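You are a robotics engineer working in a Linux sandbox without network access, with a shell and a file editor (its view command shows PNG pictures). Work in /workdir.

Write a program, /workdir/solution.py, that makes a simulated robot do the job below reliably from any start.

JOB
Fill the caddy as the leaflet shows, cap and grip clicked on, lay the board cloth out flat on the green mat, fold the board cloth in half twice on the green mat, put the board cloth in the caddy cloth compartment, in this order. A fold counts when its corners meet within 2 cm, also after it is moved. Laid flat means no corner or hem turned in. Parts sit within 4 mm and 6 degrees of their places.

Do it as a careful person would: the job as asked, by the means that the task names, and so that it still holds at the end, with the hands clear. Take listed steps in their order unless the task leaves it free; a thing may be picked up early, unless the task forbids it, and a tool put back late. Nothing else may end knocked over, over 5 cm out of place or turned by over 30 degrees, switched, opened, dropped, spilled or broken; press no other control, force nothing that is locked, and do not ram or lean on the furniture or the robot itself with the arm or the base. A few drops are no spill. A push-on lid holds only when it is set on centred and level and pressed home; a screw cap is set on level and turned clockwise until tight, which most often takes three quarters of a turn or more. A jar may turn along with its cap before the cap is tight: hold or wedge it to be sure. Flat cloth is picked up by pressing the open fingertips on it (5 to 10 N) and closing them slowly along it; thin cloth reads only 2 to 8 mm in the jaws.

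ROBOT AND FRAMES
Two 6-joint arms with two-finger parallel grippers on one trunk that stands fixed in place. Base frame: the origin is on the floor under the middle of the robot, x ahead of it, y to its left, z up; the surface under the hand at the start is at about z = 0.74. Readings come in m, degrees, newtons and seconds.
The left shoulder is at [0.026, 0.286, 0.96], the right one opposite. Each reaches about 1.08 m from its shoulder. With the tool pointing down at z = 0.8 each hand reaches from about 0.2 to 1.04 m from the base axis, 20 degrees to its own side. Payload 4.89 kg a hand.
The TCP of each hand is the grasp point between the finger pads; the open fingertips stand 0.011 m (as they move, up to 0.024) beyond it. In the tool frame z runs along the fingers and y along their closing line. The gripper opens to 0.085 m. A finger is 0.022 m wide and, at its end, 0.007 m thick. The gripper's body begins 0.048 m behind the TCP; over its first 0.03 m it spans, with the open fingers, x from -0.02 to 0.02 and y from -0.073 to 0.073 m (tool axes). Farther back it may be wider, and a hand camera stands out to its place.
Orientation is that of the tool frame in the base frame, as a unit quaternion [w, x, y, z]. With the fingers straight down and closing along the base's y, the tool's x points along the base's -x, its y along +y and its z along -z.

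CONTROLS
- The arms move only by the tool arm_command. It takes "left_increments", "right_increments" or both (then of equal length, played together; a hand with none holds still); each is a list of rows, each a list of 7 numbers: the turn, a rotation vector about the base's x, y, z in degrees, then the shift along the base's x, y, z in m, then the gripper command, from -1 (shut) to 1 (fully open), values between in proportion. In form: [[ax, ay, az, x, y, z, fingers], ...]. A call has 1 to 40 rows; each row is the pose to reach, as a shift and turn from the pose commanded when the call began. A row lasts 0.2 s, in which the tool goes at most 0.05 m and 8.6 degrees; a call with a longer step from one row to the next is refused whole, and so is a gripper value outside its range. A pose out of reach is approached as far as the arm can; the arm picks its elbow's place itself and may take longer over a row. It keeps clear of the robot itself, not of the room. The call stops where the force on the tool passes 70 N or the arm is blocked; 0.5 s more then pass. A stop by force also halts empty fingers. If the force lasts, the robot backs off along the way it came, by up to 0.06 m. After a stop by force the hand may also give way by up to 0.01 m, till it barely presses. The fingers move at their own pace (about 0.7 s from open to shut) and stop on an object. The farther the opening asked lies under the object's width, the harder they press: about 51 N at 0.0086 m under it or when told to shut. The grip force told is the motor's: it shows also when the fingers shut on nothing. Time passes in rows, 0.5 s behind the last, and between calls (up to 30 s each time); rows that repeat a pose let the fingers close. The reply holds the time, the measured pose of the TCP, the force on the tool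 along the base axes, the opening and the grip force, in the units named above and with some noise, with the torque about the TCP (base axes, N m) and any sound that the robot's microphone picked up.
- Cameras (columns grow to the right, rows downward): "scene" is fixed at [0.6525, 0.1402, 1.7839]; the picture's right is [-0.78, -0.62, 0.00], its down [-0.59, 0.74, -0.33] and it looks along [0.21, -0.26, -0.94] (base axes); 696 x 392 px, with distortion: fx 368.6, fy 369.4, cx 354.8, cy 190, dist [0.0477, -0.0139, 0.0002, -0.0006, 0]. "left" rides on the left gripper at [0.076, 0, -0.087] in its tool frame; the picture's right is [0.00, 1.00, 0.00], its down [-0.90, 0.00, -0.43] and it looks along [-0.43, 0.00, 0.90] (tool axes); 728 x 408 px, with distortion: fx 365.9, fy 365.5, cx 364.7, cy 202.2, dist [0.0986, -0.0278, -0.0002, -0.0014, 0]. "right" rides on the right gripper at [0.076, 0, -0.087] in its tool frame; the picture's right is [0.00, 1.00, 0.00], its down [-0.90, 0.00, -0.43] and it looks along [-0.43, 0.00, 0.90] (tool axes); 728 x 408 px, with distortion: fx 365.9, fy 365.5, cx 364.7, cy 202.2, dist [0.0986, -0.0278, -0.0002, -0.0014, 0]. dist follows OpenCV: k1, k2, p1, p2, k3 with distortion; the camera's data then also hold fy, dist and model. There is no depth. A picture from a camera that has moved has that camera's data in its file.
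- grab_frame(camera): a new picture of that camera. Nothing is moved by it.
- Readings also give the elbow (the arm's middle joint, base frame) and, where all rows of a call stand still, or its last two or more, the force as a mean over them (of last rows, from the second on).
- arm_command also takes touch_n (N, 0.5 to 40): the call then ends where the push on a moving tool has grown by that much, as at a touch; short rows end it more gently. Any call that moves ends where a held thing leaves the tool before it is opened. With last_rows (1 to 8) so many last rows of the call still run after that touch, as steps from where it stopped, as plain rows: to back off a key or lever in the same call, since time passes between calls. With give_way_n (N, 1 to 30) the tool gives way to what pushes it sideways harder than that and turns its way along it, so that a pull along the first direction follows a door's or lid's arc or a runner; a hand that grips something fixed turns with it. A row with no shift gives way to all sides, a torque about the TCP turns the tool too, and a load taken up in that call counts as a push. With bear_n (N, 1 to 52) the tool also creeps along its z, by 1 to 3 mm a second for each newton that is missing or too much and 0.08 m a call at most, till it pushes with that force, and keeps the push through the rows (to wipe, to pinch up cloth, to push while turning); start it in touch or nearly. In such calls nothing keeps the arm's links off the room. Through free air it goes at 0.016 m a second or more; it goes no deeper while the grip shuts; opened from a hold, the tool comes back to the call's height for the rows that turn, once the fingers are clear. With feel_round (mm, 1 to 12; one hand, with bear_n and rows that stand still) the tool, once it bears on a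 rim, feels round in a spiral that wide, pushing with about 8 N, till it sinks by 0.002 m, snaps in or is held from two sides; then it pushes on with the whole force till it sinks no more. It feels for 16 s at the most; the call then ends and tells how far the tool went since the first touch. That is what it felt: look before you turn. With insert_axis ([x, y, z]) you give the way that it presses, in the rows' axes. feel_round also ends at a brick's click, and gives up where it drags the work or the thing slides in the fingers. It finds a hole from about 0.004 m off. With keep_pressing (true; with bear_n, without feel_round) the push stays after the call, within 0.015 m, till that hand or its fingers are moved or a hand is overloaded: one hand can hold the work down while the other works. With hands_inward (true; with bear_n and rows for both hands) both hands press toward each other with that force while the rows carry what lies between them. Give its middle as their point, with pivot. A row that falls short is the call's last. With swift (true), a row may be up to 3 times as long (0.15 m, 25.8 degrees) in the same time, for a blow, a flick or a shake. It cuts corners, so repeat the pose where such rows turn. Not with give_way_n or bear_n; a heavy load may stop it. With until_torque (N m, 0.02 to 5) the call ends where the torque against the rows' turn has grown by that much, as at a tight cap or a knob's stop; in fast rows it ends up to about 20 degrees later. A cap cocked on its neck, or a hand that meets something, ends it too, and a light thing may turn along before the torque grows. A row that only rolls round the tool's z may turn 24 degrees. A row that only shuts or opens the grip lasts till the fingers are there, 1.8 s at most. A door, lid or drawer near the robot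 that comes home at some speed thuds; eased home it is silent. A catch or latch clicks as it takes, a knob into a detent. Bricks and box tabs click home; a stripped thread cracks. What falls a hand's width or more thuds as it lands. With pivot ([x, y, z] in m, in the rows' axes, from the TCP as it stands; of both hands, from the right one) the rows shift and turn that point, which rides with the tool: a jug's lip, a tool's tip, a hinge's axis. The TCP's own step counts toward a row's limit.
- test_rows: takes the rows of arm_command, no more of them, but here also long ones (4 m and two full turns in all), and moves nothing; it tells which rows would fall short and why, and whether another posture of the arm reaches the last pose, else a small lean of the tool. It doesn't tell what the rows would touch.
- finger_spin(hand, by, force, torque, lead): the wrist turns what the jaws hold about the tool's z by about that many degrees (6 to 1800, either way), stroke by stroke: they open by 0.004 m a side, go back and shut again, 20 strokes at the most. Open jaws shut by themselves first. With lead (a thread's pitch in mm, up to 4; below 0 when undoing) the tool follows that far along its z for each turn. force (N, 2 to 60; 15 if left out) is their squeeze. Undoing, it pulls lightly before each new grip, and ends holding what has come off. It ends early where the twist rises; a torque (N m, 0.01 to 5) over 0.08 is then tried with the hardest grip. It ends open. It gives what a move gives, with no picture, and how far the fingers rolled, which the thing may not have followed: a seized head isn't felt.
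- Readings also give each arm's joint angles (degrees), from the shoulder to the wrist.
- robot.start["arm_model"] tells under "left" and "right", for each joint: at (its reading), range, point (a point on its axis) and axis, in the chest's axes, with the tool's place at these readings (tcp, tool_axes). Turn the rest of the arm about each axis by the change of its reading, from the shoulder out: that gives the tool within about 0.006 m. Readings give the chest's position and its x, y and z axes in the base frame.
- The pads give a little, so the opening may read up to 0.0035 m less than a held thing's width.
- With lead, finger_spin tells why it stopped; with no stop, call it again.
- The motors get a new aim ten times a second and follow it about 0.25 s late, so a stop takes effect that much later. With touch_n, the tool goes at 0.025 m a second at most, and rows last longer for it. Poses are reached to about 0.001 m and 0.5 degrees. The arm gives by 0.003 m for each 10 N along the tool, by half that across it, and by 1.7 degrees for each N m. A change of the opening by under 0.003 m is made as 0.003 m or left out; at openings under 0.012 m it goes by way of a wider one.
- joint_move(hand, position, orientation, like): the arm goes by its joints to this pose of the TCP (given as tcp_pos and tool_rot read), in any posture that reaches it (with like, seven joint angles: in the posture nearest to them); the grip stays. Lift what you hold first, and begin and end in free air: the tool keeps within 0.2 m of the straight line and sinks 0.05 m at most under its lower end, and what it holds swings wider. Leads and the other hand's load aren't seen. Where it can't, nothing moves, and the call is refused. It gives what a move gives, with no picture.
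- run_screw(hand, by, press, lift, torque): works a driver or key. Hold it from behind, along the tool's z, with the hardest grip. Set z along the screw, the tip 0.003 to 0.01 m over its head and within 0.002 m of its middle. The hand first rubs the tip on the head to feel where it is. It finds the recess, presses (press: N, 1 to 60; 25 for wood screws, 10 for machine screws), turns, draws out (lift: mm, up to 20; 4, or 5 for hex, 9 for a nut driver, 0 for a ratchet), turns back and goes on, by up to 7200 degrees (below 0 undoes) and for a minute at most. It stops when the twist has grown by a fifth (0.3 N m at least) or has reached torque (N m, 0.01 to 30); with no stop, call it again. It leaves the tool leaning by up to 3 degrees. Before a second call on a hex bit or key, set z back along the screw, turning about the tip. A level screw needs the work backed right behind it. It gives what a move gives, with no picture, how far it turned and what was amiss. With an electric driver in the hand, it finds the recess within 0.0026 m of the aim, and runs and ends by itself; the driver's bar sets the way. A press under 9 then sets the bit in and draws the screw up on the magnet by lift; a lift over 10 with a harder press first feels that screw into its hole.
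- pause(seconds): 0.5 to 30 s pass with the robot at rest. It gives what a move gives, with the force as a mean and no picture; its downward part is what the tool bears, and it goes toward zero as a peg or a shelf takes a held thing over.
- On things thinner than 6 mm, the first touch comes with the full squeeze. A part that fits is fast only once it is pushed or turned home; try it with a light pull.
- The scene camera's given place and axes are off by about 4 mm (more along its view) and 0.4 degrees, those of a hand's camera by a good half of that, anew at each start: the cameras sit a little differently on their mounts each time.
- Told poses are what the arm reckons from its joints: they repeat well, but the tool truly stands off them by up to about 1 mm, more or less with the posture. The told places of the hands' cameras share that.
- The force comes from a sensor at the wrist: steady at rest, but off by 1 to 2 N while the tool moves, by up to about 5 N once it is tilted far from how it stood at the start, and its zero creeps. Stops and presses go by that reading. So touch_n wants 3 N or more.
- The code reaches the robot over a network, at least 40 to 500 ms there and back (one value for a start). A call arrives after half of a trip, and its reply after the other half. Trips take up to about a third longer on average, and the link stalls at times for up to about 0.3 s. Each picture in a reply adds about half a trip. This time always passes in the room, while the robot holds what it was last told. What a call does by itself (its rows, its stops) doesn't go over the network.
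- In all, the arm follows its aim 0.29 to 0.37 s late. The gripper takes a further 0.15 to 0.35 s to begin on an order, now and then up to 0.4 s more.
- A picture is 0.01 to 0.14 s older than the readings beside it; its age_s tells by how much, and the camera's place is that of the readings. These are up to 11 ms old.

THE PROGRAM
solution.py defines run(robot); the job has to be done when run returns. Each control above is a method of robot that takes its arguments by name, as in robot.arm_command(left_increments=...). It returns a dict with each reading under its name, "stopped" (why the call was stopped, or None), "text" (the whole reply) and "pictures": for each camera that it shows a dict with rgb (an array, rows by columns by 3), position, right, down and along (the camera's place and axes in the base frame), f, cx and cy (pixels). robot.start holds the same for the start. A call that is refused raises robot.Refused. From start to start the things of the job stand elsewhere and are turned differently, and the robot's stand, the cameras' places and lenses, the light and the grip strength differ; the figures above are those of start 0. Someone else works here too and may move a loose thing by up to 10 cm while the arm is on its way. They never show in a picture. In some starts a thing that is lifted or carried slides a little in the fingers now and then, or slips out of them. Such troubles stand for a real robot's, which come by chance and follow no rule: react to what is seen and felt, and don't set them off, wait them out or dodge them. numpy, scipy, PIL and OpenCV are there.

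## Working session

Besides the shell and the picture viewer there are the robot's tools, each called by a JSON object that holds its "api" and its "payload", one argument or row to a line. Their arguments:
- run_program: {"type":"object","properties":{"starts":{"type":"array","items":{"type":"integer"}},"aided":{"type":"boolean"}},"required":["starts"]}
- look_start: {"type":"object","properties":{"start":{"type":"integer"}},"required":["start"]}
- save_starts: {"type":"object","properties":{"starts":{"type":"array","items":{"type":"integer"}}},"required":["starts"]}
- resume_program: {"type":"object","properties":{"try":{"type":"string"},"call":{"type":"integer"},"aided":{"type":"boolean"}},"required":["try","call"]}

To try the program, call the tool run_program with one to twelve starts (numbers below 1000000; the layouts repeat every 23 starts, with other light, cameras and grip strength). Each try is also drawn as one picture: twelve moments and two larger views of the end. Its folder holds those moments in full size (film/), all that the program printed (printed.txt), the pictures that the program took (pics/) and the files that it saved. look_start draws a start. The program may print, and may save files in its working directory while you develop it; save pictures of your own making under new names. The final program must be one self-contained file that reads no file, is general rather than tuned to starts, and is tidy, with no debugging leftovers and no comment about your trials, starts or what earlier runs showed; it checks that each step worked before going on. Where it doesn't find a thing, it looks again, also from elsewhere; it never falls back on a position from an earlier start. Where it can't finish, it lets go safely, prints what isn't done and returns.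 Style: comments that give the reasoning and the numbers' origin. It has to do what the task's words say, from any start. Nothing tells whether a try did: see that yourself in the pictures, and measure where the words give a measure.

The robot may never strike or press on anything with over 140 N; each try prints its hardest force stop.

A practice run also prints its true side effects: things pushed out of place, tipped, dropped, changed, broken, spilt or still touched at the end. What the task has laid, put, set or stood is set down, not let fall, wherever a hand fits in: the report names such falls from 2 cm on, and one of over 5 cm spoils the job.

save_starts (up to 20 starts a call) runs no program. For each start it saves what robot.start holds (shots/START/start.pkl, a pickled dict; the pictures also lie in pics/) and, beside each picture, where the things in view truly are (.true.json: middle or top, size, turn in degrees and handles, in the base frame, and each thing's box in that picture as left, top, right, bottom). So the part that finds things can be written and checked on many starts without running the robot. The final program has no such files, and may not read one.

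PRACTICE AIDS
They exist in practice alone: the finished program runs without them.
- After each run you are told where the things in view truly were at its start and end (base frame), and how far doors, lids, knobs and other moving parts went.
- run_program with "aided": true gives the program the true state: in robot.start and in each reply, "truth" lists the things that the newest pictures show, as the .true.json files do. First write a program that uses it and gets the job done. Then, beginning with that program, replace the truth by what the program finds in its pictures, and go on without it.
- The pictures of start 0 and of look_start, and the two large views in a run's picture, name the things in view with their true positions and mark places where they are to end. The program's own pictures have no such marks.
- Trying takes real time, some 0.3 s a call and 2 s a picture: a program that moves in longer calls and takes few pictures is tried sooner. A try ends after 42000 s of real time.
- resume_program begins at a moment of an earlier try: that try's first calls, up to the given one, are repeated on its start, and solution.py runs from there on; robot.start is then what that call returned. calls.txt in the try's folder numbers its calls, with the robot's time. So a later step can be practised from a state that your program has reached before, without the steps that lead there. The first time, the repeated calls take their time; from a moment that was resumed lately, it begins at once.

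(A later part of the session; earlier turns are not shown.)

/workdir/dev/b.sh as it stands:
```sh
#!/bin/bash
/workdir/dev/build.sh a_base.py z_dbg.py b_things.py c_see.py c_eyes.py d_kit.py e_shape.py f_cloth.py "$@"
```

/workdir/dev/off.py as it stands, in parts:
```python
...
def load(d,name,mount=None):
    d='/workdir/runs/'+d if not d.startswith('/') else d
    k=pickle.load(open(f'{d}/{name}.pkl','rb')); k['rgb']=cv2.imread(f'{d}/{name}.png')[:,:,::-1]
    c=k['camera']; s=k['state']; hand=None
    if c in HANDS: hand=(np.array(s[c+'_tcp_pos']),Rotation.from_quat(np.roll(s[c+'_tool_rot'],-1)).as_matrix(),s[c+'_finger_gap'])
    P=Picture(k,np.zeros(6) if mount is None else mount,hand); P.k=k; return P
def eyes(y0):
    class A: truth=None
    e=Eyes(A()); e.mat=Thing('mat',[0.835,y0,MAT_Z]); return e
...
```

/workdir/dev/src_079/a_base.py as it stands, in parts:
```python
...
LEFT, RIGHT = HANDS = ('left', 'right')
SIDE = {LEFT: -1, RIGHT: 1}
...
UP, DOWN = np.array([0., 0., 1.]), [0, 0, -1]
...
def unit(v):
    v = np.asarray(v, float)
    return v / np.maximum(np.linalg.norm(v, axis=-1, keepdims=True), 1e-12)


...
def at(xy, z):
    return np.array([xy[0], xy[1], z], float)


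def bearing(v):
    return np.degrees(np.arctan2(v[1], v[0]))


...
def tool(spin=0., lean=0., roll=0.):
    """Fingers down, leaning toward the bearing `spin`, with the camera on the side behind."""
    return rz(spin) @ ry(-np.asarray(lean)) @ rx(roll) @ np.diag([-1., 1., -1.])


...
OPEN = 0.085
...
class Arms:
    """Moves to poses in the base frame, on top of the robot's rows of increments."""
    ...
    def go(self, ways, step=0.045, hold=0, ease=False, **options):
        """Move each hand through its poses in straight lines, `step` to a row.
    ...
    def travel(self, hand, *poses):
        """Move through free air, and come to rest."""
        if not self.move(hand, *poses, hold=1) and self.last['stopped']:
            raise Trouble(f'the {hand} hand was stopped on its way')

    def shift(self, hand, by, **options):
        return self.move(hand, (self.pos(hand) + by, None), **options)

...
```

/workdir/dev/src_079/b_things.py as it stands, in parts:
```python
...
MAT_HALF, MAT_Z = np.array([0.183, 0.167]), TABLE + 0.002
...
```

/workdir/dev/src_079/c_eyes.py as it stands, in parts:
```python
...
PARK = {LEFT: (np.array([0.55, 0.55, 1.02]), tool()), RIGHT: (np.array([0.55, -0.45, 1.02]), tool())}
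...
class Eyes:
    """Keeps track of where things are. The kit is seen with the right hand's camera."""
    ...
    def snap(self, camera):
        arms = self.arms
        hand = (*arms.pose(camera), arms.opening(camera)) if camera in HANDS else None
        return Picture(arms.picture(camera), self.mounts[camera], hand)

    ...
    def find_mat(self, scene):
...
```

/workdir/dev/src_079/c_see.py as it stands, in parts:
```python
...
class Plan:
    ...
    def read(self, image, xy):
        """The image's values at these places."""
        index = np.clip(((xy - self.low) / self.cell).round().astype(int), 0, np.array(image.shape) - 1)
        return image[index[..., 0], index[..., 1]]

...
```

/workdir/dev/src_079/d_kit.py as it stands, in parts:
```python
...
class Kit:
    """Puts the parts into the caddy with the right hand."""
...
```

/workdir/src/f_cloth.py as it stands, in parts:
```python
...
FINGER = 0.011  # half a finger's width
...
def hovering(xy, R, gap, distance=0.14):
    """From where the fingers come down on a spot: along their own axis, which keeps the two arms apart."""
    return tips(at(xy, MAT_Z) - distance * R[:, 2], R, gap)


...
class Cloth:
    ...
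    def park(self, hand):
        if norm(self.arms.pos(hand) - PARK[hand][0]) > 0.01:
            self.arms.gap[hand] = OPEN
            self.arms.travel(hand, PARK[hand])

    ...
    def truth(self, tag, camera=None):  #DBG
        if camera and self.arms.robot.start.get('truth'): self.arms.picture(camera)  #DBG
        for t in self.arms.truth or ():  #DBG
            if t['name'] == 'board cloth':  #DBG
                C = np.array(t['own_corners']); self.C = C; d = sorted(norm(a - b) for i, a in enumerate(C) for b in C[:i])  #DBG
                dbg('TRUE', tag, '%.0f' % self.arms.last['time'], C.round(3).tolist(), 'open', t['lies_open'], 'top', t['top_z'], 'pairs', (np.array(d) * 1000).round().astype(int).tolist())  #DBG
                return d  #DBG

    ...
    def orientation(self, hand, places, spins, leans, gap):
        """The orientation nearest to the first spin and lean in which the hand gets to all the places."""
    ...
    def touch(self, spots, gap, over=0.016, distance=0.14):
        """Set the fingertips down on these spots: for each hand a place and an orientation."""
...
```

```bash
cd /workdir; ls shots | tr '\n' ' '; python3 - <<'E'
import pickle,numpy as np,glob
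for s in range(23,200):
    try: p=pickle.load(open(f'/workdir/shots/{s}/start.pkl','rb'))['pictures']['scene']
    except Exception as e:
        f=sorted(glob.glob(f'/workdir/runs/*_start{s}/v*scene.pkl'))
        if not f: continue
        p=pickle.load(open(f[-1],'rb'))
    print(s,np.round(p['position'],2),np.round(p['along'],2),round(p['f']))
E
cat src/c_eyes.py
```

```text
0 1 10 11 12 13 14 15 16 17 18 19 2 20 21 22 3 4 5 6 7 8 9 23 [0.57 0.14 1.77] [ 0.28 -0.27 -0.92] 395
24 [ 0.48 -0.07  1.98] [ 0.29  0.01 -0.96] 531
25 [ 0.51 -0.28  1.84] [ 0.31  0.14 -0.94] 448
26 [ 0.32 -0.89  1.06] [ 0.52  0.83 -0.22] 531
27 [ 0.43 -0.26  1.92] [ 0.38  0.13 -0.92] 531
28 [0.65 0.07 1.89] [ 0.18 -0.25 -0.95] 428
29 [ 0.49 -0.07  2.22] [ 0.23 -0.04 -0.97] 531
30 [0.43 0.9  1.61] [ 0.31 -0.74 -0.6 ] 531
31 [ 0.35 -0.24  1.9 ] [ 0.45  0.09 -0.89] 531
33 [ 0.46 -0.89  1.63] [ 0.31  0.64 -0.7 ] 437
34 [0.48 0.37 1.63] [ 0.36 -0.49 -0.79] 393
35 [0.62 0.01 1.81] [ 0.24 -0.16 -0.96] 459
36 [ 0.54 -0.05  1.94] [ 0.22 -0.04 -0.98] 531
37 [0.57 0.12 1.77] [ 0.3  -0.23 -0.93] 435
38 [ 0.65 -0.24  1.79] [ 0.24  0.14 -0.96] 479
39 [ 0.61 -0.61  1.69] [ 0.23  0.43 -0.87] 347
40 [ 0.56 -0.28  1.86] [ 0.27  0.08 -0.96] 491
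41 [ 0.61 -0.04  1.81] [ 0.19 -0.03 -0.98] 473
42 [0.62 0.75 1.92] [ 0.15 -0.59 -0.79] 492
43 [ 0.34 -0.06  2.13] [ 0.38 -0.02 -0.93] 531
44 [ 0.58 -0.21  1.95] [ 0.2   0.02 -0.98] 531
45 [ 0.42 -0.05  1.95] [ 0.36 -0.04 -0.93] 531
# ---------------------------------------------------------------- finding things

PARK = {LEFT: (np.array([0.55, 0.55, 1.02]), tool()), RIGHT: (np.array([0.55, -0.45, 1.02]), tool())}
TABLE_EDGE = 0.585
FOUND = 0.6     # true outlines match to 0.75 or more, wrong ones to 0.5 at the most


def sight(hand, target, spin, distance):
    """The pose whose camera looks at the target from as nearly above as the arm can reach."""
    away = unit((target - BASE[hand]) * [1, 1, 0])
    for slant in range(0, 51, 5):
        swing = turn(slant * np.cross(away, UP))
        R = swing @ tool(spin, -20)     # the target shows above the fingers
        p = target + distance * swing @ UP - R @ CAMERA
        if in_reach(hand, p, R):
            break
    return p, R


def caddy_guesses(pictures, plan):
    """Its grey gives the caddy within 2 cm; the pattern of holes and dots does the rest."""
    grey = plan.votes(pictures, 'grey', TABLE + CADDY_TOP)
    smooth = plan.blur(grey, 0.002)
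    marks = np.array([mark.mean(0)[:2] for mark in CADDY_MARKS])
    between = np.vstack([marks[:8] + [0.018, 0], marks[:4] + [0, 0.016],
                         ring(0.026, 0, *BOTTLE_HOLE[:2], count=8)[:, :2]])
    shifts = np.arange(-0.024, 0.025, 0.003)
    for patch in plan.patches(grey > 0.5, 0.02, 0.025)[:2]:
        middle, along = rectangle(patch)
        for yaw in (along - 90, along + 90):
            poses = grid(shifts, shifts, np.arange(-9, 10, 1.5)) + [*middle, yaw]
            turned = rz(poses[:, 2])[:, :2, :2].transpose(0, 2, 1)
            score = (plan.read(smooth, poses[:, None, :2] + between @ turned).mean(1)
                     - plan.read(smooth, poses[:, None, :2] + marks @ turned).mean(1))
            for pose in poses[np.argsort(-score)[[0, 5, 20]]]:
                yield Thing('caddy', at(pose, TABLE + 0.001), rz(pose[2]))  # partly on the 2 mm mat


def box_guesses(name, pictures, plan):
    shape = SHAPES[name]
    mask = np.uint8(plan.votes(pictures, shape.colour, TABLE + shape.height) > 0.5)
    mask = cv2.morphologyEx(mask, cv2.MORPH_OPEN, plan.disc(0.012))   # no thin dark walls and shadows
    for patch in plan.patches(mask, 0.3 * shape.width * shape.length, 0.012)[:5]:
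        middle, along = rectangle(patch)
        yield Thing(name, at(middle, TABLE), rz(along))


def round_guesses(name, pictures, plan):
    """Rough poses for a round part, standing or lying, from where the pictures have its colour."""
    shape = SHAPES[name]
    radius, half = shape.width / 2, shape.outline[:, 2].max() / 2
    # Pictures from different sides agree on the colour only where the part stands.
    votes = np.mean([plan.votes(pictures, shape.colour, TABLE + z) for z in shape.plain], 0)
    for xy in plan.peaks(plan.blur(votes, 0.6 * radius) - plan.blur(votes, 2 * radius), 6, 0.008):
        yield (Thing(name, at(xy, TABLE + RACK_FLOOR), sunk=RACK_TOP - 0.003) if name in PENS
               else Thing(name, at(xy, TABLE)))
    # Lying, it has its colour at both ends, whatever is printed between them, and not around.
    votes = plan.votes(pictures, shape.colour, TABLE + radius)
    cells, yaws = np.arange(-26, 27) * plan.cell, np.arange(0, 180, 5)
    scores = []
    for yaw in yaws:
        along, aside = abs(grid(cells, cells) @ rz(yaw)[:2, :2]).T.reshape(2, len(cells), -1)
        beyond = np.maximum(along - half, aside - radius)
        ends, around = (beyond < 0) & (along > half - 0.03), (beyond > 0) & (beyond < 0.008)
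        scores.append(cv2.filter2D(votes, -1, ends / ends.sum() - around / around.sum()))
    for xy in plan.peaks(np.max(scores, 0), 4, 0.015):
        R = rz(yaws[plan.read(np.argmax(scores, 0), xy)]) @ ry(90)
        yield Thing(name, at(xy, TABLE + radius) - R[:, 2] * half, R)


def right_way_round(part, pictures):
    """A fallen part's outline fits either way round; a detail at one end tells which."""
    length = part.shape.outline[:, 2].max()
    other = fit(part.posed(part.place([0, 0, length]), part.R @ rx(180)), pictures, LYING, reaches=(12, 8, 5, 3))

    def evidence(thing, picture):
        def colours(z, by=0):
            return picture.sample(picture.project(thing.place(ring(0.003, z, count=8)) + by)[None])

        if part.name in PENS:
            return max(colours(PEN_BAND + z, 0.007 * UP).min() for z in (-0.003, 0, 0.003))
        # Seen end on, the cap's mouth is darker than its top, and the bottle's foot than its neck.
        facing = max(unit(thing.p - picture.eye) @ thing.R[:, 2], 0)
        return facing * ({'cap': 0.4, 'bottle': 0.7}[part.name] - colours(-0.3 * facing * part.shape.width).mean())

    dbg('  round', [[round(float(evidence(t, p)), 2) for p in pictures] for t in (part, other)])  #DBG
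    return max(part, other, key=lambda thing: sum(evidence(thing, picture) for picture in pictures))


class Eyes:
    """Keeps track of where things are. The kit is seen with the right hand's camera."""

    def __init__(self, arms):
        self.arms = arms
        self.mounts = {camera: np.zeros(6) for camera in (*HANDS, 'scene')}
        self.things = {}    # the caddy and the loose parts
        self.load = None    # what the right hand holds, in the tool's frame
        self.fixed = np.empty((0, 4))   # balls for the pens' rack and the leaflet
        self.mat = self.dots = None

    def snap(self, camera):
        arms = self.arms
        hand = (*arms.pose(camera), arms.opening(camera)) if camera in HANDS else None
        return Picture(arms.picture(camera), self.mounts[camera], hand)

    def look(self, hand, target, spin, distance):
        self.arms.travel(hand, sight(hand, target, spin, distance))
        return self.snap(hand)

    def around(self, hand, target, distance, spins=(-70, 0, 70), aside=0.):
        """Pictures of a spot from several sides, beginning with the side that is nearest."""
        if posture(hand, *self.arms.pose(hand))[1] * posture(hand, *sight(hand, target, spins[-1], distance))[1] > 0:
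            spins = spins[::-1]
        return [self.look(hand, target + at(aside * heading(spin), 0), spin, distance) for spin in spins]

    def everything(self, *skip):
        things = list(self.things.values())
        if 'caddy' in self.things:
            things += self.things['caddy'].carried()
        return [thing for thing in things if thing.name not in skip]

    def obstacles(self, *skip):
        return np.vstack([self.fixed, *(thing.balls() for thing in self.everything(*skip))])

    def fit(self, thing, pictures, freedom=STANDING, **options):
        others = list(self.things.values()) if thing.name == 'caddy' else self.everything()
        if self.load and len(pictures) == 1:
            others.append(self.load.out_of(*self.arms.pose(RIGHT)))
        return fit(thing, pictures, freedom, others, **options)

    def on_mat(self, p, margin):
        return (abs((p - self.mat.p) @ self.mat.R)[..., :2] < MAT_HALF + margin).all(-1)

    # ---- searching

    def kit_plan(self):
        return Plan([TABLE_EDGE, self.mat.p[1] - 0.9], [1.22, self.mat.p[1] + 0.25], 0.003)

    def sweep(self):
        """Overlapping pictures of the table from the mat's middle to its right end."""
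        return [self.look(RIGHT, np.array([0.87, self.mat.p[1] + y, TABLE]), spin, 0.39) for y, spin in
                [(-0.68, 90), (-0.5, 90), (-0.32, 90), (-0.14, 90), (-0.14, -90), (-0.42, -90)]]

    def search(self, name, pictures, plan, also=(), reaches=(10, 6, 3, 2.5)):
        """The pose that explains the pictures best, or None."""
        if name == 'caddy':
            contents = self.things[name].contents if name in self.things else ()
            guesses = [Thing(name, guess.p, guess.R, contents=contents) for guess in caddy_guesses(pictures, plan)]
        else:
            taken = [thing.balls() for thing in self.everything(name, 'caddy')]
            guesses = (box_guesses if SHAPES[name].length else round_guesses)(name, pictures, plan)
            guesses = [guess for guess in guesses
                       if all(room_between(guess.balls(), balls) > -0.012 for balls in taken)] + [*also]

        def worth(thing):
            return thing.match * min(thing.views / 1.2, 1) ** 0.5

        fits = sorted((self.fit(guess, pictures, STANDING if guess.upright else LYING, reaches=reaches)
                       for guess in guesses), key=worth)
        if fits and name != 'caddy' and worth(fits[-1]) < 0.8:     # it may lean on something
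            # On the caddy's wall, that lifts its middle by 0.02 and tips it by 20 degrees.
            leaning = [self.fit(guess.moved(np.array([0, 0, 0.02 * abs(way), *(20 * way * guess.across)])),
                                pictures, ANY_WAY, reaches=(14, 10, 6, 4, 3, 2.5))
                       for guess in fits[-3:] for way in (0, -1, 1)]
            fits += [thing for thing in sorted(leaning, key=worth) if worth(thing) > worth(fits[-1]) + 0.12]
        dbg('  search', name, ['%.2f/%.1f' % (f.match, f.views) for f in fits[::-1][:4]], fits[-1].p if fits else None, fits[-1].R[2, 2] if fits else None)  #DBG
        if not fits or worth(fits[-1]) < FOUND:
            return None
        return fits[-1]

    def find(self, name, also=()):
        """Look for a thing where it was, then all over the kit's side of the table."""
        found = None
        if name in self.things:
            spot = self.things[name].place([0, 0.1, 0] if name == 'caddy' else [0, 0, 0])
            pictures = self.around(RIGHT, at(spot, TABLE + 0.02), 0.36, aside=0.06)
            found = self.search(name, pictures, self.kit_plan(), also)
        found = found or self.search(name, self.sweep(), self.kit_plan(), also)
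        if not found:
            raise Trouble(f'the {name} is nowhere to be seen')
        if not found.upright:
            # It is looked at once more from close by, and toward each end; not from where the leaflet stands.
            axis, middle = np.cross(found.across, UP), found.middle
            pictures = self.around(RIGHT, middle, 0.33, aside=0.06) + [
                self.look(RIGHT, spot, wrap(bearing(found.across), 180), 0.33)
                for spot in (middle - 0.17 * axis, middle + 0.17 * axis) if spot[0] < 1.05]
            found = self.search(name, pictures, self.kit_plan(), [found]) or found
            if found.lying and not found.shape.length:
                found = right_way_round(found, pictures)
        self.things[name] = found
        self.audit(name)  #DBG
        return found

    def check(self, name, picture, if_hidden=True):
        """Whether the picture has a thing about where it was; if so, its place is brought up to date."""
        before = self.things[name]
        now = self.fit(before, [picture], reaches=(10, 6, 3, 2.5))
        dbg('  check', name, 'match %.2f views %.2f' % (now.match, now.views), ((now.p - before.p) * 1000).round(1), '%.1f' % wrap(now.yaw - before.yaw))  #DBG
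        if now.views < (2.5 if name == 'caddy' else 0.3):
            return if_hidden
        if now.match >= FOUND:
            self.things[name] = now
        self.audit(name)  #DBG
        return now.match >= FOUND

    def audit(self, name, thing=None, tag='audit'):  #DBG
        thing = thing or self.things[name]; key = {'caddy': 'caddy', 'pad': 'pad', 'grip': 'grip', 'bottle': 'bottle', 'cap': 'cap'}.get(name, 'pen')  #DBG
        c = thing.place([0, 0, 0.018 if name == 'caddy' else 0.0115 if name == 'pad' else thing.shape.height / 2])  #DBG
        t = min((t for t in self.arms.truth or () if t['name'].endswith(key) and 'centre' in t), key=lambda t: norm(t['centre'] - c), default=None)  #DBG
        if t: e = c - t['centre']; dbg('   ', tag, name, 'err', (e * 1000).round(1), 'tilt', t['tilt'], 'yaw %.1f' % wrap(thing.yaw - t['yaw'], 180) if key in ('caddy', 'pad', 'grip') else '', 'BAD' if norm(e) > 0.003 else '')  #DBG

    # ---- the first look

    def find_mat(self, scene):
        plan = Plan([TABLE_EDGE, -0.5], [1.2, 0.8], 0.003)
        patches = plan.patches(plan.votes([scene], 'mat', MAT_Z) > 0.5, 0.03, 0.01)
        if not patches:
            raise Trouble('the mat is nowhere to be seen')
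        # The caddy may hide much of its right side, so the guess goes by the left and far edges.
        corner = np.percentile(patches[0], 99.5, axis=0)
        self.mat = fit(Thing('mat', at(corner - MAT_HALF, MAT_Z)), [scene], STANDING)

    def find_leaflet(self, scene):
        """Its print gives the line on which the leaflet stands; from there it leans back by 35 degrees."""
        plan = Plan(self.mat.p[:2] + [MAT_HALF[0] + 0.01, -0.7], [1.3, self.mat.p[1] + 0.4], 0.004)
        for thing in self.everything():
            balls = thing.balls()[:, None]
            scene.cover(scene.free, np.vstack(balls[..., :3] + (balls[..., 3:] + 0.015) * ring(1, 0, count=8)))
        ink = plan.votes([scene], 'ink', TABLE)
        for patch in plan.patches(cv2.dilate(ink, plan.disc(0.035)), 0.03, 0.01)[:1]:
            xy = patch[plan.read(ink, patch) > 0]
            # Of the lines that touch the print from in front, the foot is the nearest to its middle.
            R = min(rz(np.arange(-20, 21)), key=lambda R: -np.percentile((xy - xy.mean(0)) @ R[:2, 0], 1))
            depth, along = (xy @ R[:2, :2]).T
            foot = np.percentile(depth, 1) - 0.015
            span = along[depth < foot + 0.11]
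            y, z = grid(np.arange(span.min() - 0.02, span.max() + 0.03, 0.03), np.arange(0.01, 0.27, 0.03)).T
            centres = np.c_[foot + 0.02 + 0.7 * z, y, TABLE + z] @ R.T
            self.fixed = np.vstack([self.fixed, np.c_[centres, np.full(len(z), 0.02)]])

    def read_dots(self, pictures):
        """Which pen goes into which hole."""
        spots = self.things['caddy'].place(DOTS)[None]
        votes = np.array([sum(looks(SHAPES[pen].colour, picture.sample(picture.project(spots)))[0]
                              & (picture.sample(picture.project(spots), picture.free)[0] > 0)
                              for picture in pictures) for pen in PENS])
        self.dots = [PENS[k] for k in linear_sum_assignment(-votes.T)[1]]

    def survey(self):
        self.arms.go(PARK, hold=1)
        scene = self.snap('scene')
        self.find_mat(scene)
        pictures, plan = self.sweep(), self.kit_plan()
        caddy = self.search('caddy', pictures, plan, reaches=(10, 6, 5)) or self.find('caddy')
        # Close-ups of the holes from three sides tell how the camera sits on its mount.
        pictures += self.around(RIGHT, caddy.place([0, 0.11, CADDY_TOP]), 0.25, (-90, 0, 90))
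        self.things['caddy'] = fit(caddy, pictures, STANDING, reaches=(8, 5, 3, 2.5, 2.5), calibrate=True)
        self.read_dots(pictures)
        # Things of a colour of their own come first; they then rule out wrong guesses for the others.
        parts = ('grip', *PENS[1:], 'pad', 'bottle', PENS[0], 'cap')
        for name in parts:
            found = self.search(name, pictures, plan)
            if found:
                self.things[name] = found
        for name in parts:
            self.things[name] = self.fit(self.things[name], pictures) if name in self.things else self.find(name)
        feet = np.array([self.things[pen].p[:2] for pen in PENS])
        middle, along = rectangle(feet)
        reach = norm(feet - middle).max() + 0.009
        rack = [[*(middle + t * heading(along)), TABLE + 0.015, 0.019] for t in np.linspace(-reach, reach, 13)]
        self.fixed = np.array(rack)
        self.find_leaflet(scene)
```

View /workdir/runs/080_start33/v097_scene.png

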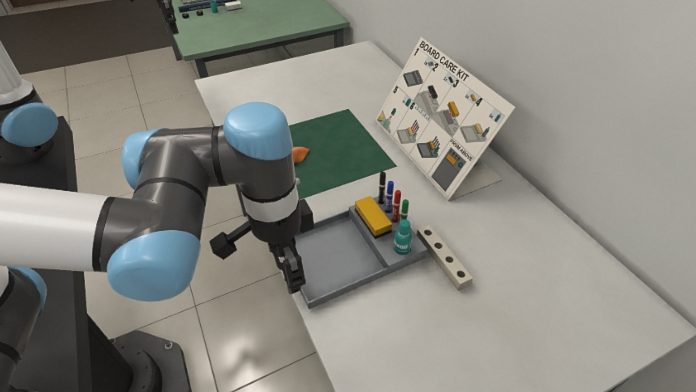

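```bash
cd /workdir; python3 - <<'E'
import json,glob,numpy as np
for s in range(23):
    f=glob.glob(f'/workdir/shots/{s}/pics/*scene*.true.json')[0]
    T=json.load(open(f)); T=T if isinstance(T,list) else T.get('things',T)
    if s==0: print([t['name'] for t in T])
    out=[]
    for t in T:
        if any(w in t['name'] for w in ('leaflet','mat','board cloth')): out.append((t['name'][-5:],t.get('centre',t.get('top')),t.get('yaw')))
    print(s,out)
E
cat dev/layers.py; cd dev; python3 layers.py 080
```

```text
['kit caddy', 'kit pen', 'kit pen', 'kit pen', 'kit pen', 'cleaner bottle', 'eraser pad', 'spray cap', 'eraser grip', 'board cloth', 'green mat', 'caddy cloth compartment']
0 [('cloth', [0.79, 0.314, 0.761], None), ('n mat', [0.835, 0.058, 0.742], -90.0)]
1 [('cloth', [0.807, 0.395, 0.761], None), ('n mat', [0.835, 0.108, 0.742], -90.0)]
2 [('cloth', [0.87, 0.356, 0.76], None), ('n mat', [0.835, 0.108, 0.742], -90.0)]
3 [('cloth', [0.877, 0.426, 0.759], None), ('n mat', [0.835, 0.208, 0.742], -90.0)]
4 [('cloth', [0.825, 0.334, 0.761], None), ('n mat', [0.835, 0.108, 0.742], -90.0)]
5 [('cloth', [0.836, 0.192, 0.763], None), ('n mat', [0.835, 0.008, 0.742], -90.0)]
6 [('cloth', [0.824, 0.338, 0.76], None), ('n mat', [0.835, 0.108, 0.742], -90.0)]
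7 [('cloth', [0.788, 0.344, 0.759], None), ('n mat', [0.835, 0.108, 0.742], -90.0)]
8 [('cloth', [0.848, 0.242, 0.762], None), ('n mat', [0.835, 0.058, 0.742], -90.0)]
9 [('cloth', [0.882, 0.263, 0.758], None), ('n mat', [0.835, 0.008, 0.742], -90.0)]
10 [('cloth', [0.864, 0.332, 0.757], None), ('n mat', [0.835, 0.108, 0.742], -90.0)]
11 [('cloth', [0.834, 0.303, 0.76], None), ('n mat', [0.835, 0.108, 0.742], -90.0)]
12 [('cloth', [0.832, 0.259, 0.759], None), ('n mat', [0.835, 0.058, 0.742], -90.0)]
13 [('cloth', [0.836, 0.305, 0.762], None), ('n mat', [0.835, 0.108, 0.742], -90.0)]
14 [('cloth', [0.777, 0.317, 0.756], None), ('n mat', [0.835, 0.108, 0.742], -90.0)]
15 [('cloth', [0.864, 0.303, 0.761], None), ('n mat', [0.835, 0.108, 0.742], -90.0)]
16 [('cloth', [0.871, 0.356, 0.758], None), ('n mat', [0.835, 0.108, 0.742], -90.0)]
17 [('cloth', [0.86, 0.245, 0.763], None), ('n mat', [0.835, 0.058, 0.742], -90.0)]
18 [('cloth', [0.842, 0.327, 0.762], None), ('n mat', [0.835, 0.108, 0.742], -90.0)]
19 [('cloth', [0.833, 0.367, 0.76], None), ('n mat', [0.835, 0.108, 0.742], -90.0)]
20 [('cloth', [0.835, 0.378, 0.76], None), ('n mat', [0.835, 0.108, 0.742], -90.0)]
21 [('cloth', [0.867, 0.278, 0.762], None), ('n mat', [0.835, 0.058, 0.742], -90.0)]
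22 [('cloth', [0.815, 0.403, 0.761], None), ('n mat', [0.835, 0.108, 0.742], -90.0)]
import sys,glob,re,ast,numpy as np
np.set_printoptions(linewidth=200)
for d in sorted(glob.glob('/workdir/runs/%s_start*'%sys.argv[1])):
    last=None; order=None; strips=[]
    try: L=open(d+'/log.txt').read().split('\n')
    except FileNotFoundError: continue
    for l in L:
        if l.startswith('  strip'): strips.append(round(1000*float(l.split()[-1])))
        if l.startswith(('PICK','  scooped','  faces','LOST','SPOILT')): print(' {'+' '.join(l.split('[array')[0].split()[l.startswith('PICK'):])+'}',end='')
        m=re.match(r'TRUE (\w+) (\d+) (\[\[.*\]\]) open',l)
        if m:
            C=np.array(ast.literal_eval(m[3])); tag=m[1]
            if tag=='look': last=C
            if order is not None and tag in ('fold1','scooped','RELAID','turned','FOLD2','fold2','edge','over','inlaid','STOWED','stowed'):
                D=C[order]
                if tag=='fold1': print(d[-11:],m[2],'\n   fold1 upper-lower L',((D[0]-D[1])*1000).round().astype(int),'R',((D[3]-D[2])*1000).round().astype(int), 'flat z',z)
                else: print('   %-7s'%tag,' '.join('%4d%4d%4d |'%tuple(q) for q in ((D-D.mean(0))*1000).round().astype(int)),'max %d'%(1000*max(np.linalg.norm(a-b) for a in C for b in C)), strips if tag=='turned' else '')
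        if l.startswith('FLAT') and last is not None:
            c=last-last.mean(0); f=lambda sx,sy:int(np.argmax(c[:,0]*sx+c[:,1]*sy))
            order=[f(1,1),f(-1,1),f(-1,-1),f(1,-1)]; strips=[]; z=((last[order,2]-0.742)*1000).round().astype(int)
 {short 0.0110}080_start14 984 
   fold1 upper-lower L [1 0 2] R [2 2 5] flat z [ 1  1  1 12]
   turned   -18  -6  -4 |   -7   7  -5 |   10  -2  -3 |   17   2  10 | max 38 [0, 12]
   FOLD2     -1  -2  -9 |    3   5  -7 |    1  -1   6 |   -4  -2   9 | max 18 
 {mode wide} {inside 0.0260} {scooped [0.006, 0.0044]}   scooped   -4   4  -8 |    3   8  -7 |    3  -5   6 |    0  -8   8 | max 22 
 {drift 0.0120}   edge      -5   8  -8 |    3  13  -5 |    3 -11   6 |   -2 -12   8 | max 28 
 {faces [0.0, 0.0]} {LOST [0.0, 0.0] None} {SPOILT} {short 0.0040}080_start20 729 
   fold1 upper-lower L [ 2 -3  1] R [-1 -2  1] flat z [1 1 1 1]
   turned    -7 -19  -1 |    1  -5   0 |    0  16   0 |    4   9   2 | max 35 [0, 8]
   FOLD2     -1 -18  -1 |   -3 -14   0 |    1  19  -1 |    1  14   1 | max 37 
 {SPOILT} {short 0.0040}080_start20 1074 
   fold1 upper-lower L [ 1  7 10] R [ 4 12  9] flat z [ 4 14  1  3]
   turned   -24  -5  -2 |  -11   4  -2 |    8  12  -3 |   27 -11   6 | max 51 [0, 12]
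   FOLD2     -2  -4 -11 |    1  -2  -1 |    3  12   1 |   -2  -6  11 | max 22 
 {mode wide} {inside 0.0310} {scooped [0.0036, 0.0063]}   scooped   -5 -12  -2 |    5  -3  -2 |    5   9  -2 |   -5   7   7 | max 23 
 {drift 0.0120}   edge      -2 -10  -3 |    7  -5  -3 |    6   6  -3 |  -11   9   9 | max 25 
 {faces [0.0033, 0.0]} {LOST [0.0033, 0.0] None} {SPOILT} {short 0.0110}080_start23 858 
   fold1 upper-lower L [-2  3  2] R [-2  6 11] flat z [ 1  1  1 15]
   turned   -22  -9  -3 |   -4   6  -4 |    9  14   2 |   19 -10   6 | max 41 [0, 10]
   FOLD2      0 -10  -7 |    2   3  -7 |    1  11   0 |   -3  -5  13 | max 22 
 {mode mid} {inside 0.0260} {scooped [0.0043, 0.0043]}   scooped   -5 -11  -5 |    2   2  -5 |    4   7   0 |   -2   1  12 | max 21 
 {drift 0.0120}   edge      -3 -10  -5 |    4   3  -5 |    3   6   1 |   -4   1  10 | max 18 
 {faces [0.0017, 0.0]} {LOST [0.0017, 0.0] None} {SPOILT} {short 0.0040}080_start23 1358 
   fold1 upper-lower L [ -5 -11  15] R [ 11 -11  -2] flat z [19  1  1  1]
   turned   -31  -9  -1 |   -9   2 -10 |   20   2   8 |   22   4   4 | max 54 [3, 13]
   FOLD2     -1  -6  -8 |    4  -3  -7 |   -2   5   6 |   -1   3   7 | max 17 
 {mode wide} {inside 0.0260} {scooped [0.0065, 0.0079]}   scooped   -4   1  -3 |    5  -2  -2 |    2   0   3 |   -1   2   3 | max 9 
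 {drift -0.0150}   edge      -1   2  -5 |    4   2  -3 |    0  -4   4 |   -2  -1   4 | max 10 
 {faces [0.0041, 0.0031]}   over     -16  -4   0 |   -5   1  -7 |   13   0   1 |   10   3   5 | max 29 
   STOWED   -24 -24  -3 |    9   9  -5 |   10   7   4 |    7   9   3 | max 46 
 {short 0.0040}080_start24 700 
   fold1 upper-lower L [  4 -10   0] R [-18 -11   2] flat z [1 2 3 1]
   turned   -23   2   5 |    4  -1  -8 |    5   9   2 |   12 -10   1 | max 37 [6, 16]
   FOLD2     -6   1  -4 |    3   2   0 |    0   6   0 |    1 -10   3 | max 16 
 {mode wide} {inside 0.0260} {scooped [0.0063, 0.0063]}   scooped   -4  -3  -3 |    4  -1   0 |    0   6  -1 |    1  -3   3 | max 10 
 {drift 0.0120}   edge      -6  -3  -3 |    3   2  -1 |    1   4   0 |    1  -4   3 | max 10 
 {faces [0.0036, 0.0026]}   over      -9  -4   0 |    1   1  -4 |    1   4  -2 |    6   0   7 | max 17 
   STOWED    -4  -4  -3 |   -1   3  -1 |    2   2   1 |    2   0   4 | max 10 
 {short 0.0110}080_start25 761 
   fold1 upper-lower L [ 2 -3  2] R [-1 -2  6] flat z [ 2  1  2 10]
   turned   -16 -10  -1 |   -4   9  -3 |    4   5   0 |   14  -5   5 | max 31 [0, 12]
   FOLD2     -1  -5  -8 |   -1  10  -6 |    0   2   5 |    1  -7  10 | max 23 
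 {mode one} {inside 0.0310} {scooped [0.0032]}   scooped   -1  -8  -5 |    2   5  -3 |    4   2   1 |   -5   1   5 | max 14 
 {drift -0.0150}   edge       4  -7  -5 |    5   3  -2 |    5  -2   6 |  -15   6   3 | max 24 
 {faces [0.0039, 0.0032]}   over     -11 -14 -13 |   -2   1  -6 |    1   0  -3 |   11  12  23 | max 49 
   STOWED     5 -13  -5 |    4   2  -3 |    5  -1   5 |  -16  12   4 | max 33 
 {SPOILT} {LOST [0.0024, 0.0] stopped in row 4 (right hand): the held thing left the tool; the commanded pose is now the measured one} {short 0.0110}080_start27 956 
   fold1 upper-lower L [-7 -4 19] R [-3 -1  2] flat z [19  1  9  1]
 {SPOILT} {short 0.0040}080_start27 1079 
   fold1 upper-lower L [-2  3  2] R [4 3 0] flat z [7 1 1 1]
   turned    -9   2  -2 |   -8  11  -2 |    8  -4   2 |   10 -10   2 | max 27 [0, 10]
   FOLD2     -8   7  -3 |    4   4  -3 |    2  -4   4 |    3  -7   4 | max 18 
 {mode one} {inside 0.0260} {scooped [0.0032]}   scooped   -9   7  -3 |    4   4  -3 |    2  -4   3 |    1  -7   4 | max 17 
 {drift 0.0120}   edge      -9   6  -3 |    6   4  -3 |    5  -4   3 |   -2  -6   5 | max 17 
 {faces [0.0028, 0.0028]}   over      -6   6   3 |   -5   4  -6 |    4  -6  -4 |    6  -4   6 | max 17 
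   STOWED    -8   6  -5 |   -8   2 -11 |    8  -3   7 |    6  -5   8 | max 24 
 {short 0.0110}080_start31 604 
   fold1 upper-lower L [0 4 1] R [1 1 2] flat z [1 1 1 2]
   turned   -14  -6  -2 |  -13   1  -3 |   15   6   0 |   13  -1   5 | max 31 [0, 8]
   FOLD2     -1  -6  -3 |    1  -2  -1 |    2   6   1 |   -2   1   3 | max 13 
 {mode wide} {inside 0.0260} {scooped [0.0035, 0.0049]}   scooped    0  -6  -3 |    3  -2  -1 |    3   5   0 |   -8   4   2 | max 13 
 {drift 0.0120}   edge      -3  -5  -3 |    5  -4  -3 |    6   2   2 |   -7   6   3 | max 16 
 {faces [0.0035, 0.0049]}   over      -6  -1  -1 |   -5  -2  -2 |    6   1  -2 |    6   2   7 | max 14 
   STOWED    -6   0  -2 |    1  -2  -2 |    4   0  -1 |    0   1   6 | max 10 
 {LOST [0.002, 0.0] stopped in row 5 (right hand): the held thing left the tool; the commanded pose is now the measured one} {LOST [0.0] stopped in row 4 (left hand): the held thing left the tool; the commanded pose is now the measured one} {short 0.0040}080_start33 817 
   fold1 upper-lower L [ 3 -6  5] R [-1 -4  9] flat z [ 2  1 13  6]
   turned   -16  -6  -1 |  -11   8   0 |    1  -3  -1 |   25   0   3 | max 41 [0, 10]
   FOLD2     -1  -5  -4 |   -3   6  -4 |    3   2  -3 |    1  -3  11 | max 17 
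 {mode mid} {inside 0.0310} {scooped [0.004, 0.0032]}   scooped   -3  -6  -3 |    0   3  -3 |    5  -1  -2 |   -4   4   7 | max 13 
 {drift 0.0120}   edge      -5  -2  -3 |    5   2  -3 |    6  -5  -1 |   -8   4   8 | max 18 
 {faces [0.0, 0.0024]} {LOST [0.0, 0.0024] None} {SPOILT} {short 0.0110}080_start36 587 
   fold1 upper-lower L [-3  0  7] R [-2  4 11] flat z [10  1  1 12]
 {SPOILT} {short 0.0040}080_start36 719 
   fold1 upper-lower L [ 7 -4  0] R [-5 -4  0] flat z [1 1 1 4]
 {LOST [0.0, 0.002] None} {SPOILT} {LOST [0.002, 0.0] stopped in row 9 (right hand): the held thing left the tool; the commanded pose is now the measured one} {short 0.0110}080_start36 1511 
   fold1 upper-lower L [ 0 -3  2] R [-2 -4  1] flat z [1 3 6 5]
   turned   -10  -8   1 |   -1  11  -2 |   -2   2  -1 |   13  -6   1 | max 23 [4, 11]
   FOLD2     -1  -6  -2 |   -3   9  -1 |    2   3  -2 |    3  -7   4 | max 17 
 {mode one} {inside 0.0310} {scooped [0.0032]}   scooped   -1  -8  -2 |   -3   8  -1 |    4   2  -2 |   -2  -1   4 | max 16 
 {drift -0.0150}   edge       4  -6  -2 |    0   8  -2 |    4   0  -2 |   -8  -1   6 | max 15 
 {faces [0.0077, 0.0032]}   over      -8  -8  -5 |    3   5  -2 |    2  -1  -5 |    4   3  13 | max 24 
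   STOWED    -4  -5  -2 |    6   5  -1 |    8  -1  -1 |  -12   1   3 | max 20 
 {LOST [0.0, 0.0067] stopped in row 5 (left hand): the held thing left the tool; the commanded pose is now the measured one} {LOST [0.002, 0.0008] None} {LOST [0.0035, 0.0] stopped in row 5 (right hand): the held thing left the tool; the commanded pose is now the measured one} {LOST [0.002, 0.0] stopped in row 5 (right hand): the held thing left the tool; the commanded pose is now the measured one} {short 0.0040}080_start41 787 
   fold1 upper-lower L [-3  4  0] R [1 7 4] flat z [2 1 1 9]
   turned   -23   6  -8 |   -7  19  -9 |   12  -8   8 |   18 -16   9 | max 49 [0, 8]
   FOLD2      0   5  -7 |    4  13  -6 |   -2  -7   5 |   -1 -12   9 | max 30 
 {mode wide} {inside 0.0310} {scooped [0.0092, 0.0024]}   scooped   -1  -9  -5 |    5   9  -5 |    2  -1   2 |   -5   2   9 | max 18 
 {drift -0.0150}   edge       5  -7  -5 |    5   8  -5 |    3  -3   3 |  -12   2   7 | max 22 
 {faces [0.004, 0.0032]}   over     -14 -12  -8 |   -5   4 -10 |    3   1  -4 |   16   8  23 | max 47 
   STOWED     3 -11  -4 |    6   3  -4 |    5   2   5 |  -15   7   4 | max 26 
 {SPOILT} {short 0.0040}080_start41 1270 
   fold1 upper-lower L [-6  1 10] R [2 4 1] flat z [17  1  6  1]
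   turned   -19 -12   0 |   -9   3  -4 |    5   7  -2 |   25   3   4 | max 46 [0, 8]
   FOLD2     -2  -4  -1 |    3  -2   0 |    1   5   0 |   -3   0   3 | max 9 
 {mode wide} {inside 0.0260} {scooped [0.006, 0.0032]}   scooped   -6  -1  -1 |    3   1  -1 |    4   4   0 |    0  -3   3 | max 11 
 {drift -0.0150}   edge       0  -4  -2 |    2   1  -1 |    2   5   1 |   -2  -3   3 | max 9 
 {faces [0.0048, 0.0036]}   over     -11  -3  -1 |   -6   2  -2 |    0   2  -3 |   16  -1   5 | max 27 
   STOWED    -9   1  -1 |    2   0  -1 |    5   2   0 |    1  -3   3 | max 14 
```

```bash
cd /workdir; cat > dev/curl3.py <<'E'
import sys,glob,re,ast,numpy as np
for d in sorted(glob.glob('/workdir/runs/%s_start*'%sys.argv[1])):
    try: L=open(d+'/log.txt').read().split('\n')
    except FileNotFoundError: continue
    seq=[];act='';
    for l in L:
        if l.startswith(('HANG','DRAW','SHAKE','OPEN','SPOILT')): act=l[0:2]
        m=re.match(r'TRUE look (\d+) (\[\[.*\]\]) open',l)
        if m and act: seq.append((act,np.array(ast.literal_eval(m[2])))); act=''
        if l.startswith('FLAT'):
            c=seq[-1][1]-seq[-1][1].mean(0); f=lambda sx,sy:int(np.argmax(c[:,0]*sx+c[:,1]*sy))
            o=[f(1,1),f(-1,1),f(-1,-1),f(1,-1)]
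            print(d[-7:],' '.join('%s%s'%(a,str(((C[o,2]-0.742)*1000).round().astype(int).tolist()).replace(' ','')) for a,C in seq[-5:])); seq=[]
E
python3 dev/curl3.py 080; python3 dev/curl3.py 079
```

```text
start14 HA[1,-74,-28,17] HA[-79,1,12,-74] DR[1,1,17,1] HA[1,-76,-69,10] DR[1,1,1,12]
start20 SH[0,4,1,1] HA[-1,4,1,1] HA[-73,2,3,-73] HA[1,-74,-74,1] DR[1,1,1,1]
start20 OP[2,21,3,10] SH[1,6,-1,5] HA[2,9,4,15] HA[5,-87,-78,7] DR[4,14,1,3]
start23 HA[1,4,4,1] HA[-75,1,10,-55] DR[4,1,9,2] HA[1,-75,-75,12] DR[1,1,1,15]
start23 SH[1,-1,1,9] HA[21,-1,12,1] HA[-68,8,18,-89] HA[19,-72,-71,1] DR[19,1,1,1]
start24 SH[2,10,1,36] SH[4,3,1,4] HA[1,1,1,1] HA[1,-73,-79,2] DR[1,2,3,1]
start25 HA[1,-73,-19,9] HA[-79,1,1,-73] DR[1,1,4,1] HA[3,-77,-76,7] DR[2,1,2,10]
start27 DR[1,-1,8,1] HA[1,-1,8,1] HA[-97,1,1,-116] HA[18,-74,-75,1] DR[19,1,9,1]
start27 SP[1,20,3,1] HA[1,-82,-72,1] DR[7,1,1,1]
start31 OP[1,9,5,7] HA[-114,3,6,-75] HA[1,-77,-75,3] DR[1,1,1,2]
start33 SH[1,8,1,18] HA[2,-1,1,12] HA[3,-1,1,10] HA[2,-92,-84,8] DR[2,1,13,6]
start36 OP[4,1,2,4] HA[2,1,1,1] DR[1,1,1,4] HA[8,-81,-76,12] DR[10,1,1,12]
start36 SP[1,8,13,2] HA[1,-75,-78,1] DR[1,1,1,4]
start36 HA[4,1,12,12] HA[4,-70,-55,3] HA[-74,1,1,-58] HA[1,-73,-75,1] DR[1,3,6,5]
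start41 HA[1,1,0,11] HA[5,23,1,1] HA[-67,1,20,-42] HA[1,-72,-70,9] DR[2,1,1,9]
start41 SP[21,3,5,18] SH[1,1,1,34] HA[16,18,1,1] HA[16,-74,-72,1] DR[17,1,6,1]
start10 HA[-77,1,1,-84] HA[1,-75,-52,19] HA[-86,1,1,-84] HA[1,-74,-81,11] DR[1,1,6,11]
start11 OP[24,1,6,1] HA[1,1,11,4] HA[-78,1,1,-74] HA[1,-75,-84,1] DR[1,1,19,1]
start11 HA[1,-67,-105,1] HA[-81,1,7,-73] DR[4,1,5,2] HA[1,-73,-76,1] DR[1,1,1,1]
start12 OP[2,1,1,1] HA[4,-1,1,-76] HA[3,-74,-75,6] DR[10,1,2,5]
start12 SP[1,7,7,1] HA[1,-77,-85,1] DR[1,2,2,1]
start13 OP[2,8,1,1] HA[6,1,1,-1] HA[7,-74,-72,2] DR[6,1,3,2]
start13 HA[-1,3,10,1] HA[-102,1,1,-75] DR[1,1,1,4] HA[1,-73,-77,1] DR[2,1,4,1]
_start2 OP[1,-1,1,1] HA[1,1,4,2] HA[1,-76,-76,1] DR[1,1,1,1]
_start2 SP[1,1,1,3] HA[2,3,2,3] HA[1,-78,-74,1] DR[1,1,1,1]
_start3 OP[16,0,1,5] HA[1,1,14,9] HA[-75,1,13,-73] HA[4,-74,-66,1] DR[4,1,1,5]
_start5 HA[1,-74,-86,1] DR[1,2,1,1] HA[-75,1,18,-74] HA[1,-74,-72,1] DR[1,3,1,1]
_start6 HA[1,-66,-73,11] DR[1,1,1,12] HA[-74,23,2,-87] HA[1,-70,-76,11] DR[1,1,1,13]
_start7 OP[14,1,2,1] HA[1,-76,-93,1] DR[1,1,2,1]
_start7 HA[1,4,4,-1] HA[1,-103,-75,5] HA[-71,2,3,-43] HA[1,-71,-75,1] DR[1,2,1,1]
_start9 HA[0,1,12,1] HA[-1,13,8,7] HA[5,1,6,3] HA[1,-73,-74,1] DR[1,1,6,1]
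```

```bash
cd /workdir; cat src/t_res.py; cat dev/build.sh; grep -n -E " (54[0-9]|55[0-9])\.[0-9]" runs/080_start36/calls.txt | head; head -3 runs/080_start36/calls.txt; grep -n -E " (91[5-9]|92[0-9])\.[0-9]" runs/080_start27/calls.txt | head -5; cat dev/off.py
```

```text
def run(robot):
    arms = Arms(robot); eyes = Eyes(arms); kit = Kit(arms, eyes)
    try:
        arms.go(PARK, hold=1); eyes.find_mat(eyes.snap('scene'))
        t = [t for t in arms.truth if t['name'] == 'kit caddy'][0]
        eyes.things['caddy'] = Thing('caddy', at(t['centre'], TABLE + 0.001), rz(t['yaw']))
        Cloth(arms, eyes, kit).put_away()
        print('DONE')
    except Trouble as e:
        print('TROUBLE', e)
    arms.go(PARK)
#!/bin/bash
# build.sh files... -> solution.py
cd /workdir/src; for f in "$@"; do cat $f; echo; echo; done > ../solution.py; python3 -m py_compile ../solution.py && wc -l ../solution.py
259:259 542.6 s arm_command
260:260 547.1 s arm_command
261:261 547.4 s grab_frame
262:262 553.7 s arm_command
263:263 555.5 s arm_command
264:264 557.2 s arm_command
1 2.8 s arm_command
2 3.1 s grab_frame
3 8.2 s arm_command
417:417 918.6 s arm_command
418:418 923.0 s arm_command
419:419 923.1 s grab_frame
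420:420 928.3 s arm_command
import sys,glob,re,pickle,cv2,numpy as np
sys.path.insert(0,'/workdir'); import solution; from solution import *
def load(d,name,mount=None):
    d='/workdir/runs/'+d if not d.startswith('/') else d
    k=pickle.load(open(f'{d}/{name}.pkl','rb')); k['rgb']=cv2.imread(f'{d}/{name}.png')[:,:,::-1]
    c=k['camera']; s=k['state']; hand=None
    if c in HANDS: hand=(np.array(s[c+'_tcp_pos']),Rotation.from_quat(np.roll(s[c+'_tool_rot'],-1)).as_matrix(),s[c+'_finger_gap'])
    P=Picture(k,np.zeros(6) if mount is None else mount,hand); P.k=k; return P
def eyes(y0):
    class A: truth=None
    e=Eyes(A()); e.mat=Thing('mat',[0.835,y0,MAT_Z]); return e
solution.dbg=lambda *a,**k: print(*a)
```

```bash
cd /workdir; cp -r src dev/src_080; cat > src/t_x.py <<'E'
def run(robot):
    arms = Arms(robot); eyes = Eyes(arms); kit = Kit(arms, eyes); c = Cloth(arms, eyes, kit)
    arms.go(PARK, hold=1); eyes.find_mat(eyes.snap('scene'))
    def z(tag):
        c.truth(tag, 'scene'); print(tag, '%.0f' % arms.last['time'], ((c.C[:, 2] - MAT_Z) * 1000).round(), c.C[:, :2].round(3).tolist())
    z('start')
    for k in np.argsort(-c.C[:, 2])[:2]:
        mid = c.C.mean(0)[:2]; q = c.C[k, :2]; out = unit(q - mid); hand = LEFT if q[1] > mid[1] else RIGHT
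        R = c.orientation(hand, [q + 0.02 * out], [bearing(out)], range(0, 46, 3), 0)
        print(hand, 'lean', np.degrees(np.arccos(-R[2, 2])))
        def peek():
            arms.gap[hand] = OPEN
            Rp = tool(bearing(out) + SIDE[hand] * 60, 40)
            arms.travel(hand, (at(q, 0.75) - 0.07 * Rp[:, 2], Rp)); eyes.snap(hand)
            arms.travel(hand, hovering(q, R, 0))
        arms.travel(hand, hovering(q, R, 0)); peek()
        for inside, force, secs, stroke in ((0.012, 6, 0.4, 0), (0.012, 25, 4, 0), (0.025, 25, 4, 0), (0.045, 2, 0.4, 0.045)):
            q = c.C[k, :2]
            c.touch({hand: (q + (FINGER - inside) * out, R)}, 0, over=0.035, distance=0.06)
            arms.shift(hand, at(stroke * out, 0), step=0.006, hold=int(secs / 0.2), bear_n=force, insert_axis=DOWN)
            z('  pressed')
            arms.shift(hand, 0.04 * UP, hold=3)
            z('after %s' % ((inside, force, secs, stroke),))
        peek(); c.park(hand)
    robot.pause(seconds=30); z('waited')
E
dev/b.sh t_x.py
```

```text
2235 ../solution.py
```

{"api": "resume_program", "payload": {
  "try": "080_start36",
  "call": 261,
  "aided": true
}}

```text
start 36: the program crashed; ended at 553 s after 2 calls; force stops 0; side effects: none; picture: runs/081_start36/film.png
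truly, at the start (base frame, m): kit caddy middle [0.765, -0.077, 0.76], turned -157.0 degrees; kit pen middle [0.945, -0.428, 0.812], turned -90.0 degrees; kit pen middle [0.945, -0.336, 0.812], turned -90.0 degrees; kit pen middle [0.945, -0.474, 0.812], turned -90.0 degrees; kit pen middle [0.945, -0.382, 0.812], turned -90.0 degrees; cleaner bottle middle [0.974, -0.558, 0.798], turned 176.0 degrees; eraser pad middle [0.7, -0.323, 0.751], turned -18.0 degrees; spray cap middle [0.797, -0.525, 0.755], turned -133.0 degrees; eraser grip middle [0.837, -0.413, 0.751], turned 146.0 degrees; board cloth middle [0.836, 0.305, 0.762], its own corners [[0.749, 0.251, 0.743], [0.848, 0.287, 0.741], [0.877, 0.395, 0.743], [0.868, 0.23, 0.743]], 19% lying open; green mat top [0.835, 0.108, 0.742], turned -90.0 degrees; caddy cloth compartment top [0.744, -0.029, 0.746], turned -157.0 degrees
truly, at the end (base frame, m): kit caddy middle [0.752, -0.287, 0.758], turned -90.0 degrees; kit pen middle [0.886, -0.204, 0.812], turned -10.0 degrees; kit pen middle [0.886, -0.24, 0.812], turned 41.0 degrees; kit pen middle [0.887, -0.276, 0.812], turned -1.0 degrees; kit pen middle [0.887, -0.312, 0.812], turned -6.0 degrees; cleaner bottle middle [0.857, -0.359, 0.803], turned -92.0 degrees; eraser pad middle [0.834, -0.251, 0.782], turned 90.0 degrees; spray cap middle [0.857, -0.359, 0.851], turned -39.0 degrees; eraser grip middle [0.834, -0.251, 0.797], turned -90.0 degrees; board cloth middle [0.809, 0.111, 0.743], its own corners [[0.958, 0.255, 0.751], [0.664, 0.261, 0.743], [0.661, -0.035, 0.743], [0.956, -0.035, 0.753]], 100% lying open; green mat top [0.835, 0.108, 0.742], turned -90.0 degrees; caddy cloth compartment top [0.7, -0.287, 0.744], turned -90.0 degrees
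Traceback (most recent call last):
  File "solution.py", line 2211, in run
    arms.go(PARK, hold=1); eyes.find_mat(eyes.snap('scene'))
                           ~~~~~~~~~~~~~^^^^^^^^^^^^^^^^^^^^
  File "solution.py", line 912, in find_mat
    raise Trouble('the mat is nowhere to be seen')
<run_path>.Trouble: the mat is nowhere to be seen
```

```bash
cd /workdir; sed -i "s/arms.go(PARK, hold=1); eyes.find_mat(eyes.snap('scene'))/arms.go(PARK, hold=1); eyes.snap('scene'); eyes.mat = Thing('mat', np.array([t for t in arms.truth if t['name'] == 'green mat'][0]['top']))/" src/t_x.py; python3 - <<'E'
import json,glob
T=json.load(open(glob.glob('/workdir/shots/0/pics/*scene*.true.json')[0])); T=T if isinstance(T,list) else T['things']; print([t for t in T if 'mat' in t['name']])
E
dev/b.sh t_x.py
```

```text
[{'name': 'green mat', 'top': [0.835, 0.058, 0.742], 'size': [0.334, 0.366], 'yaw': -90.0}]
2235 ../solution.py
```

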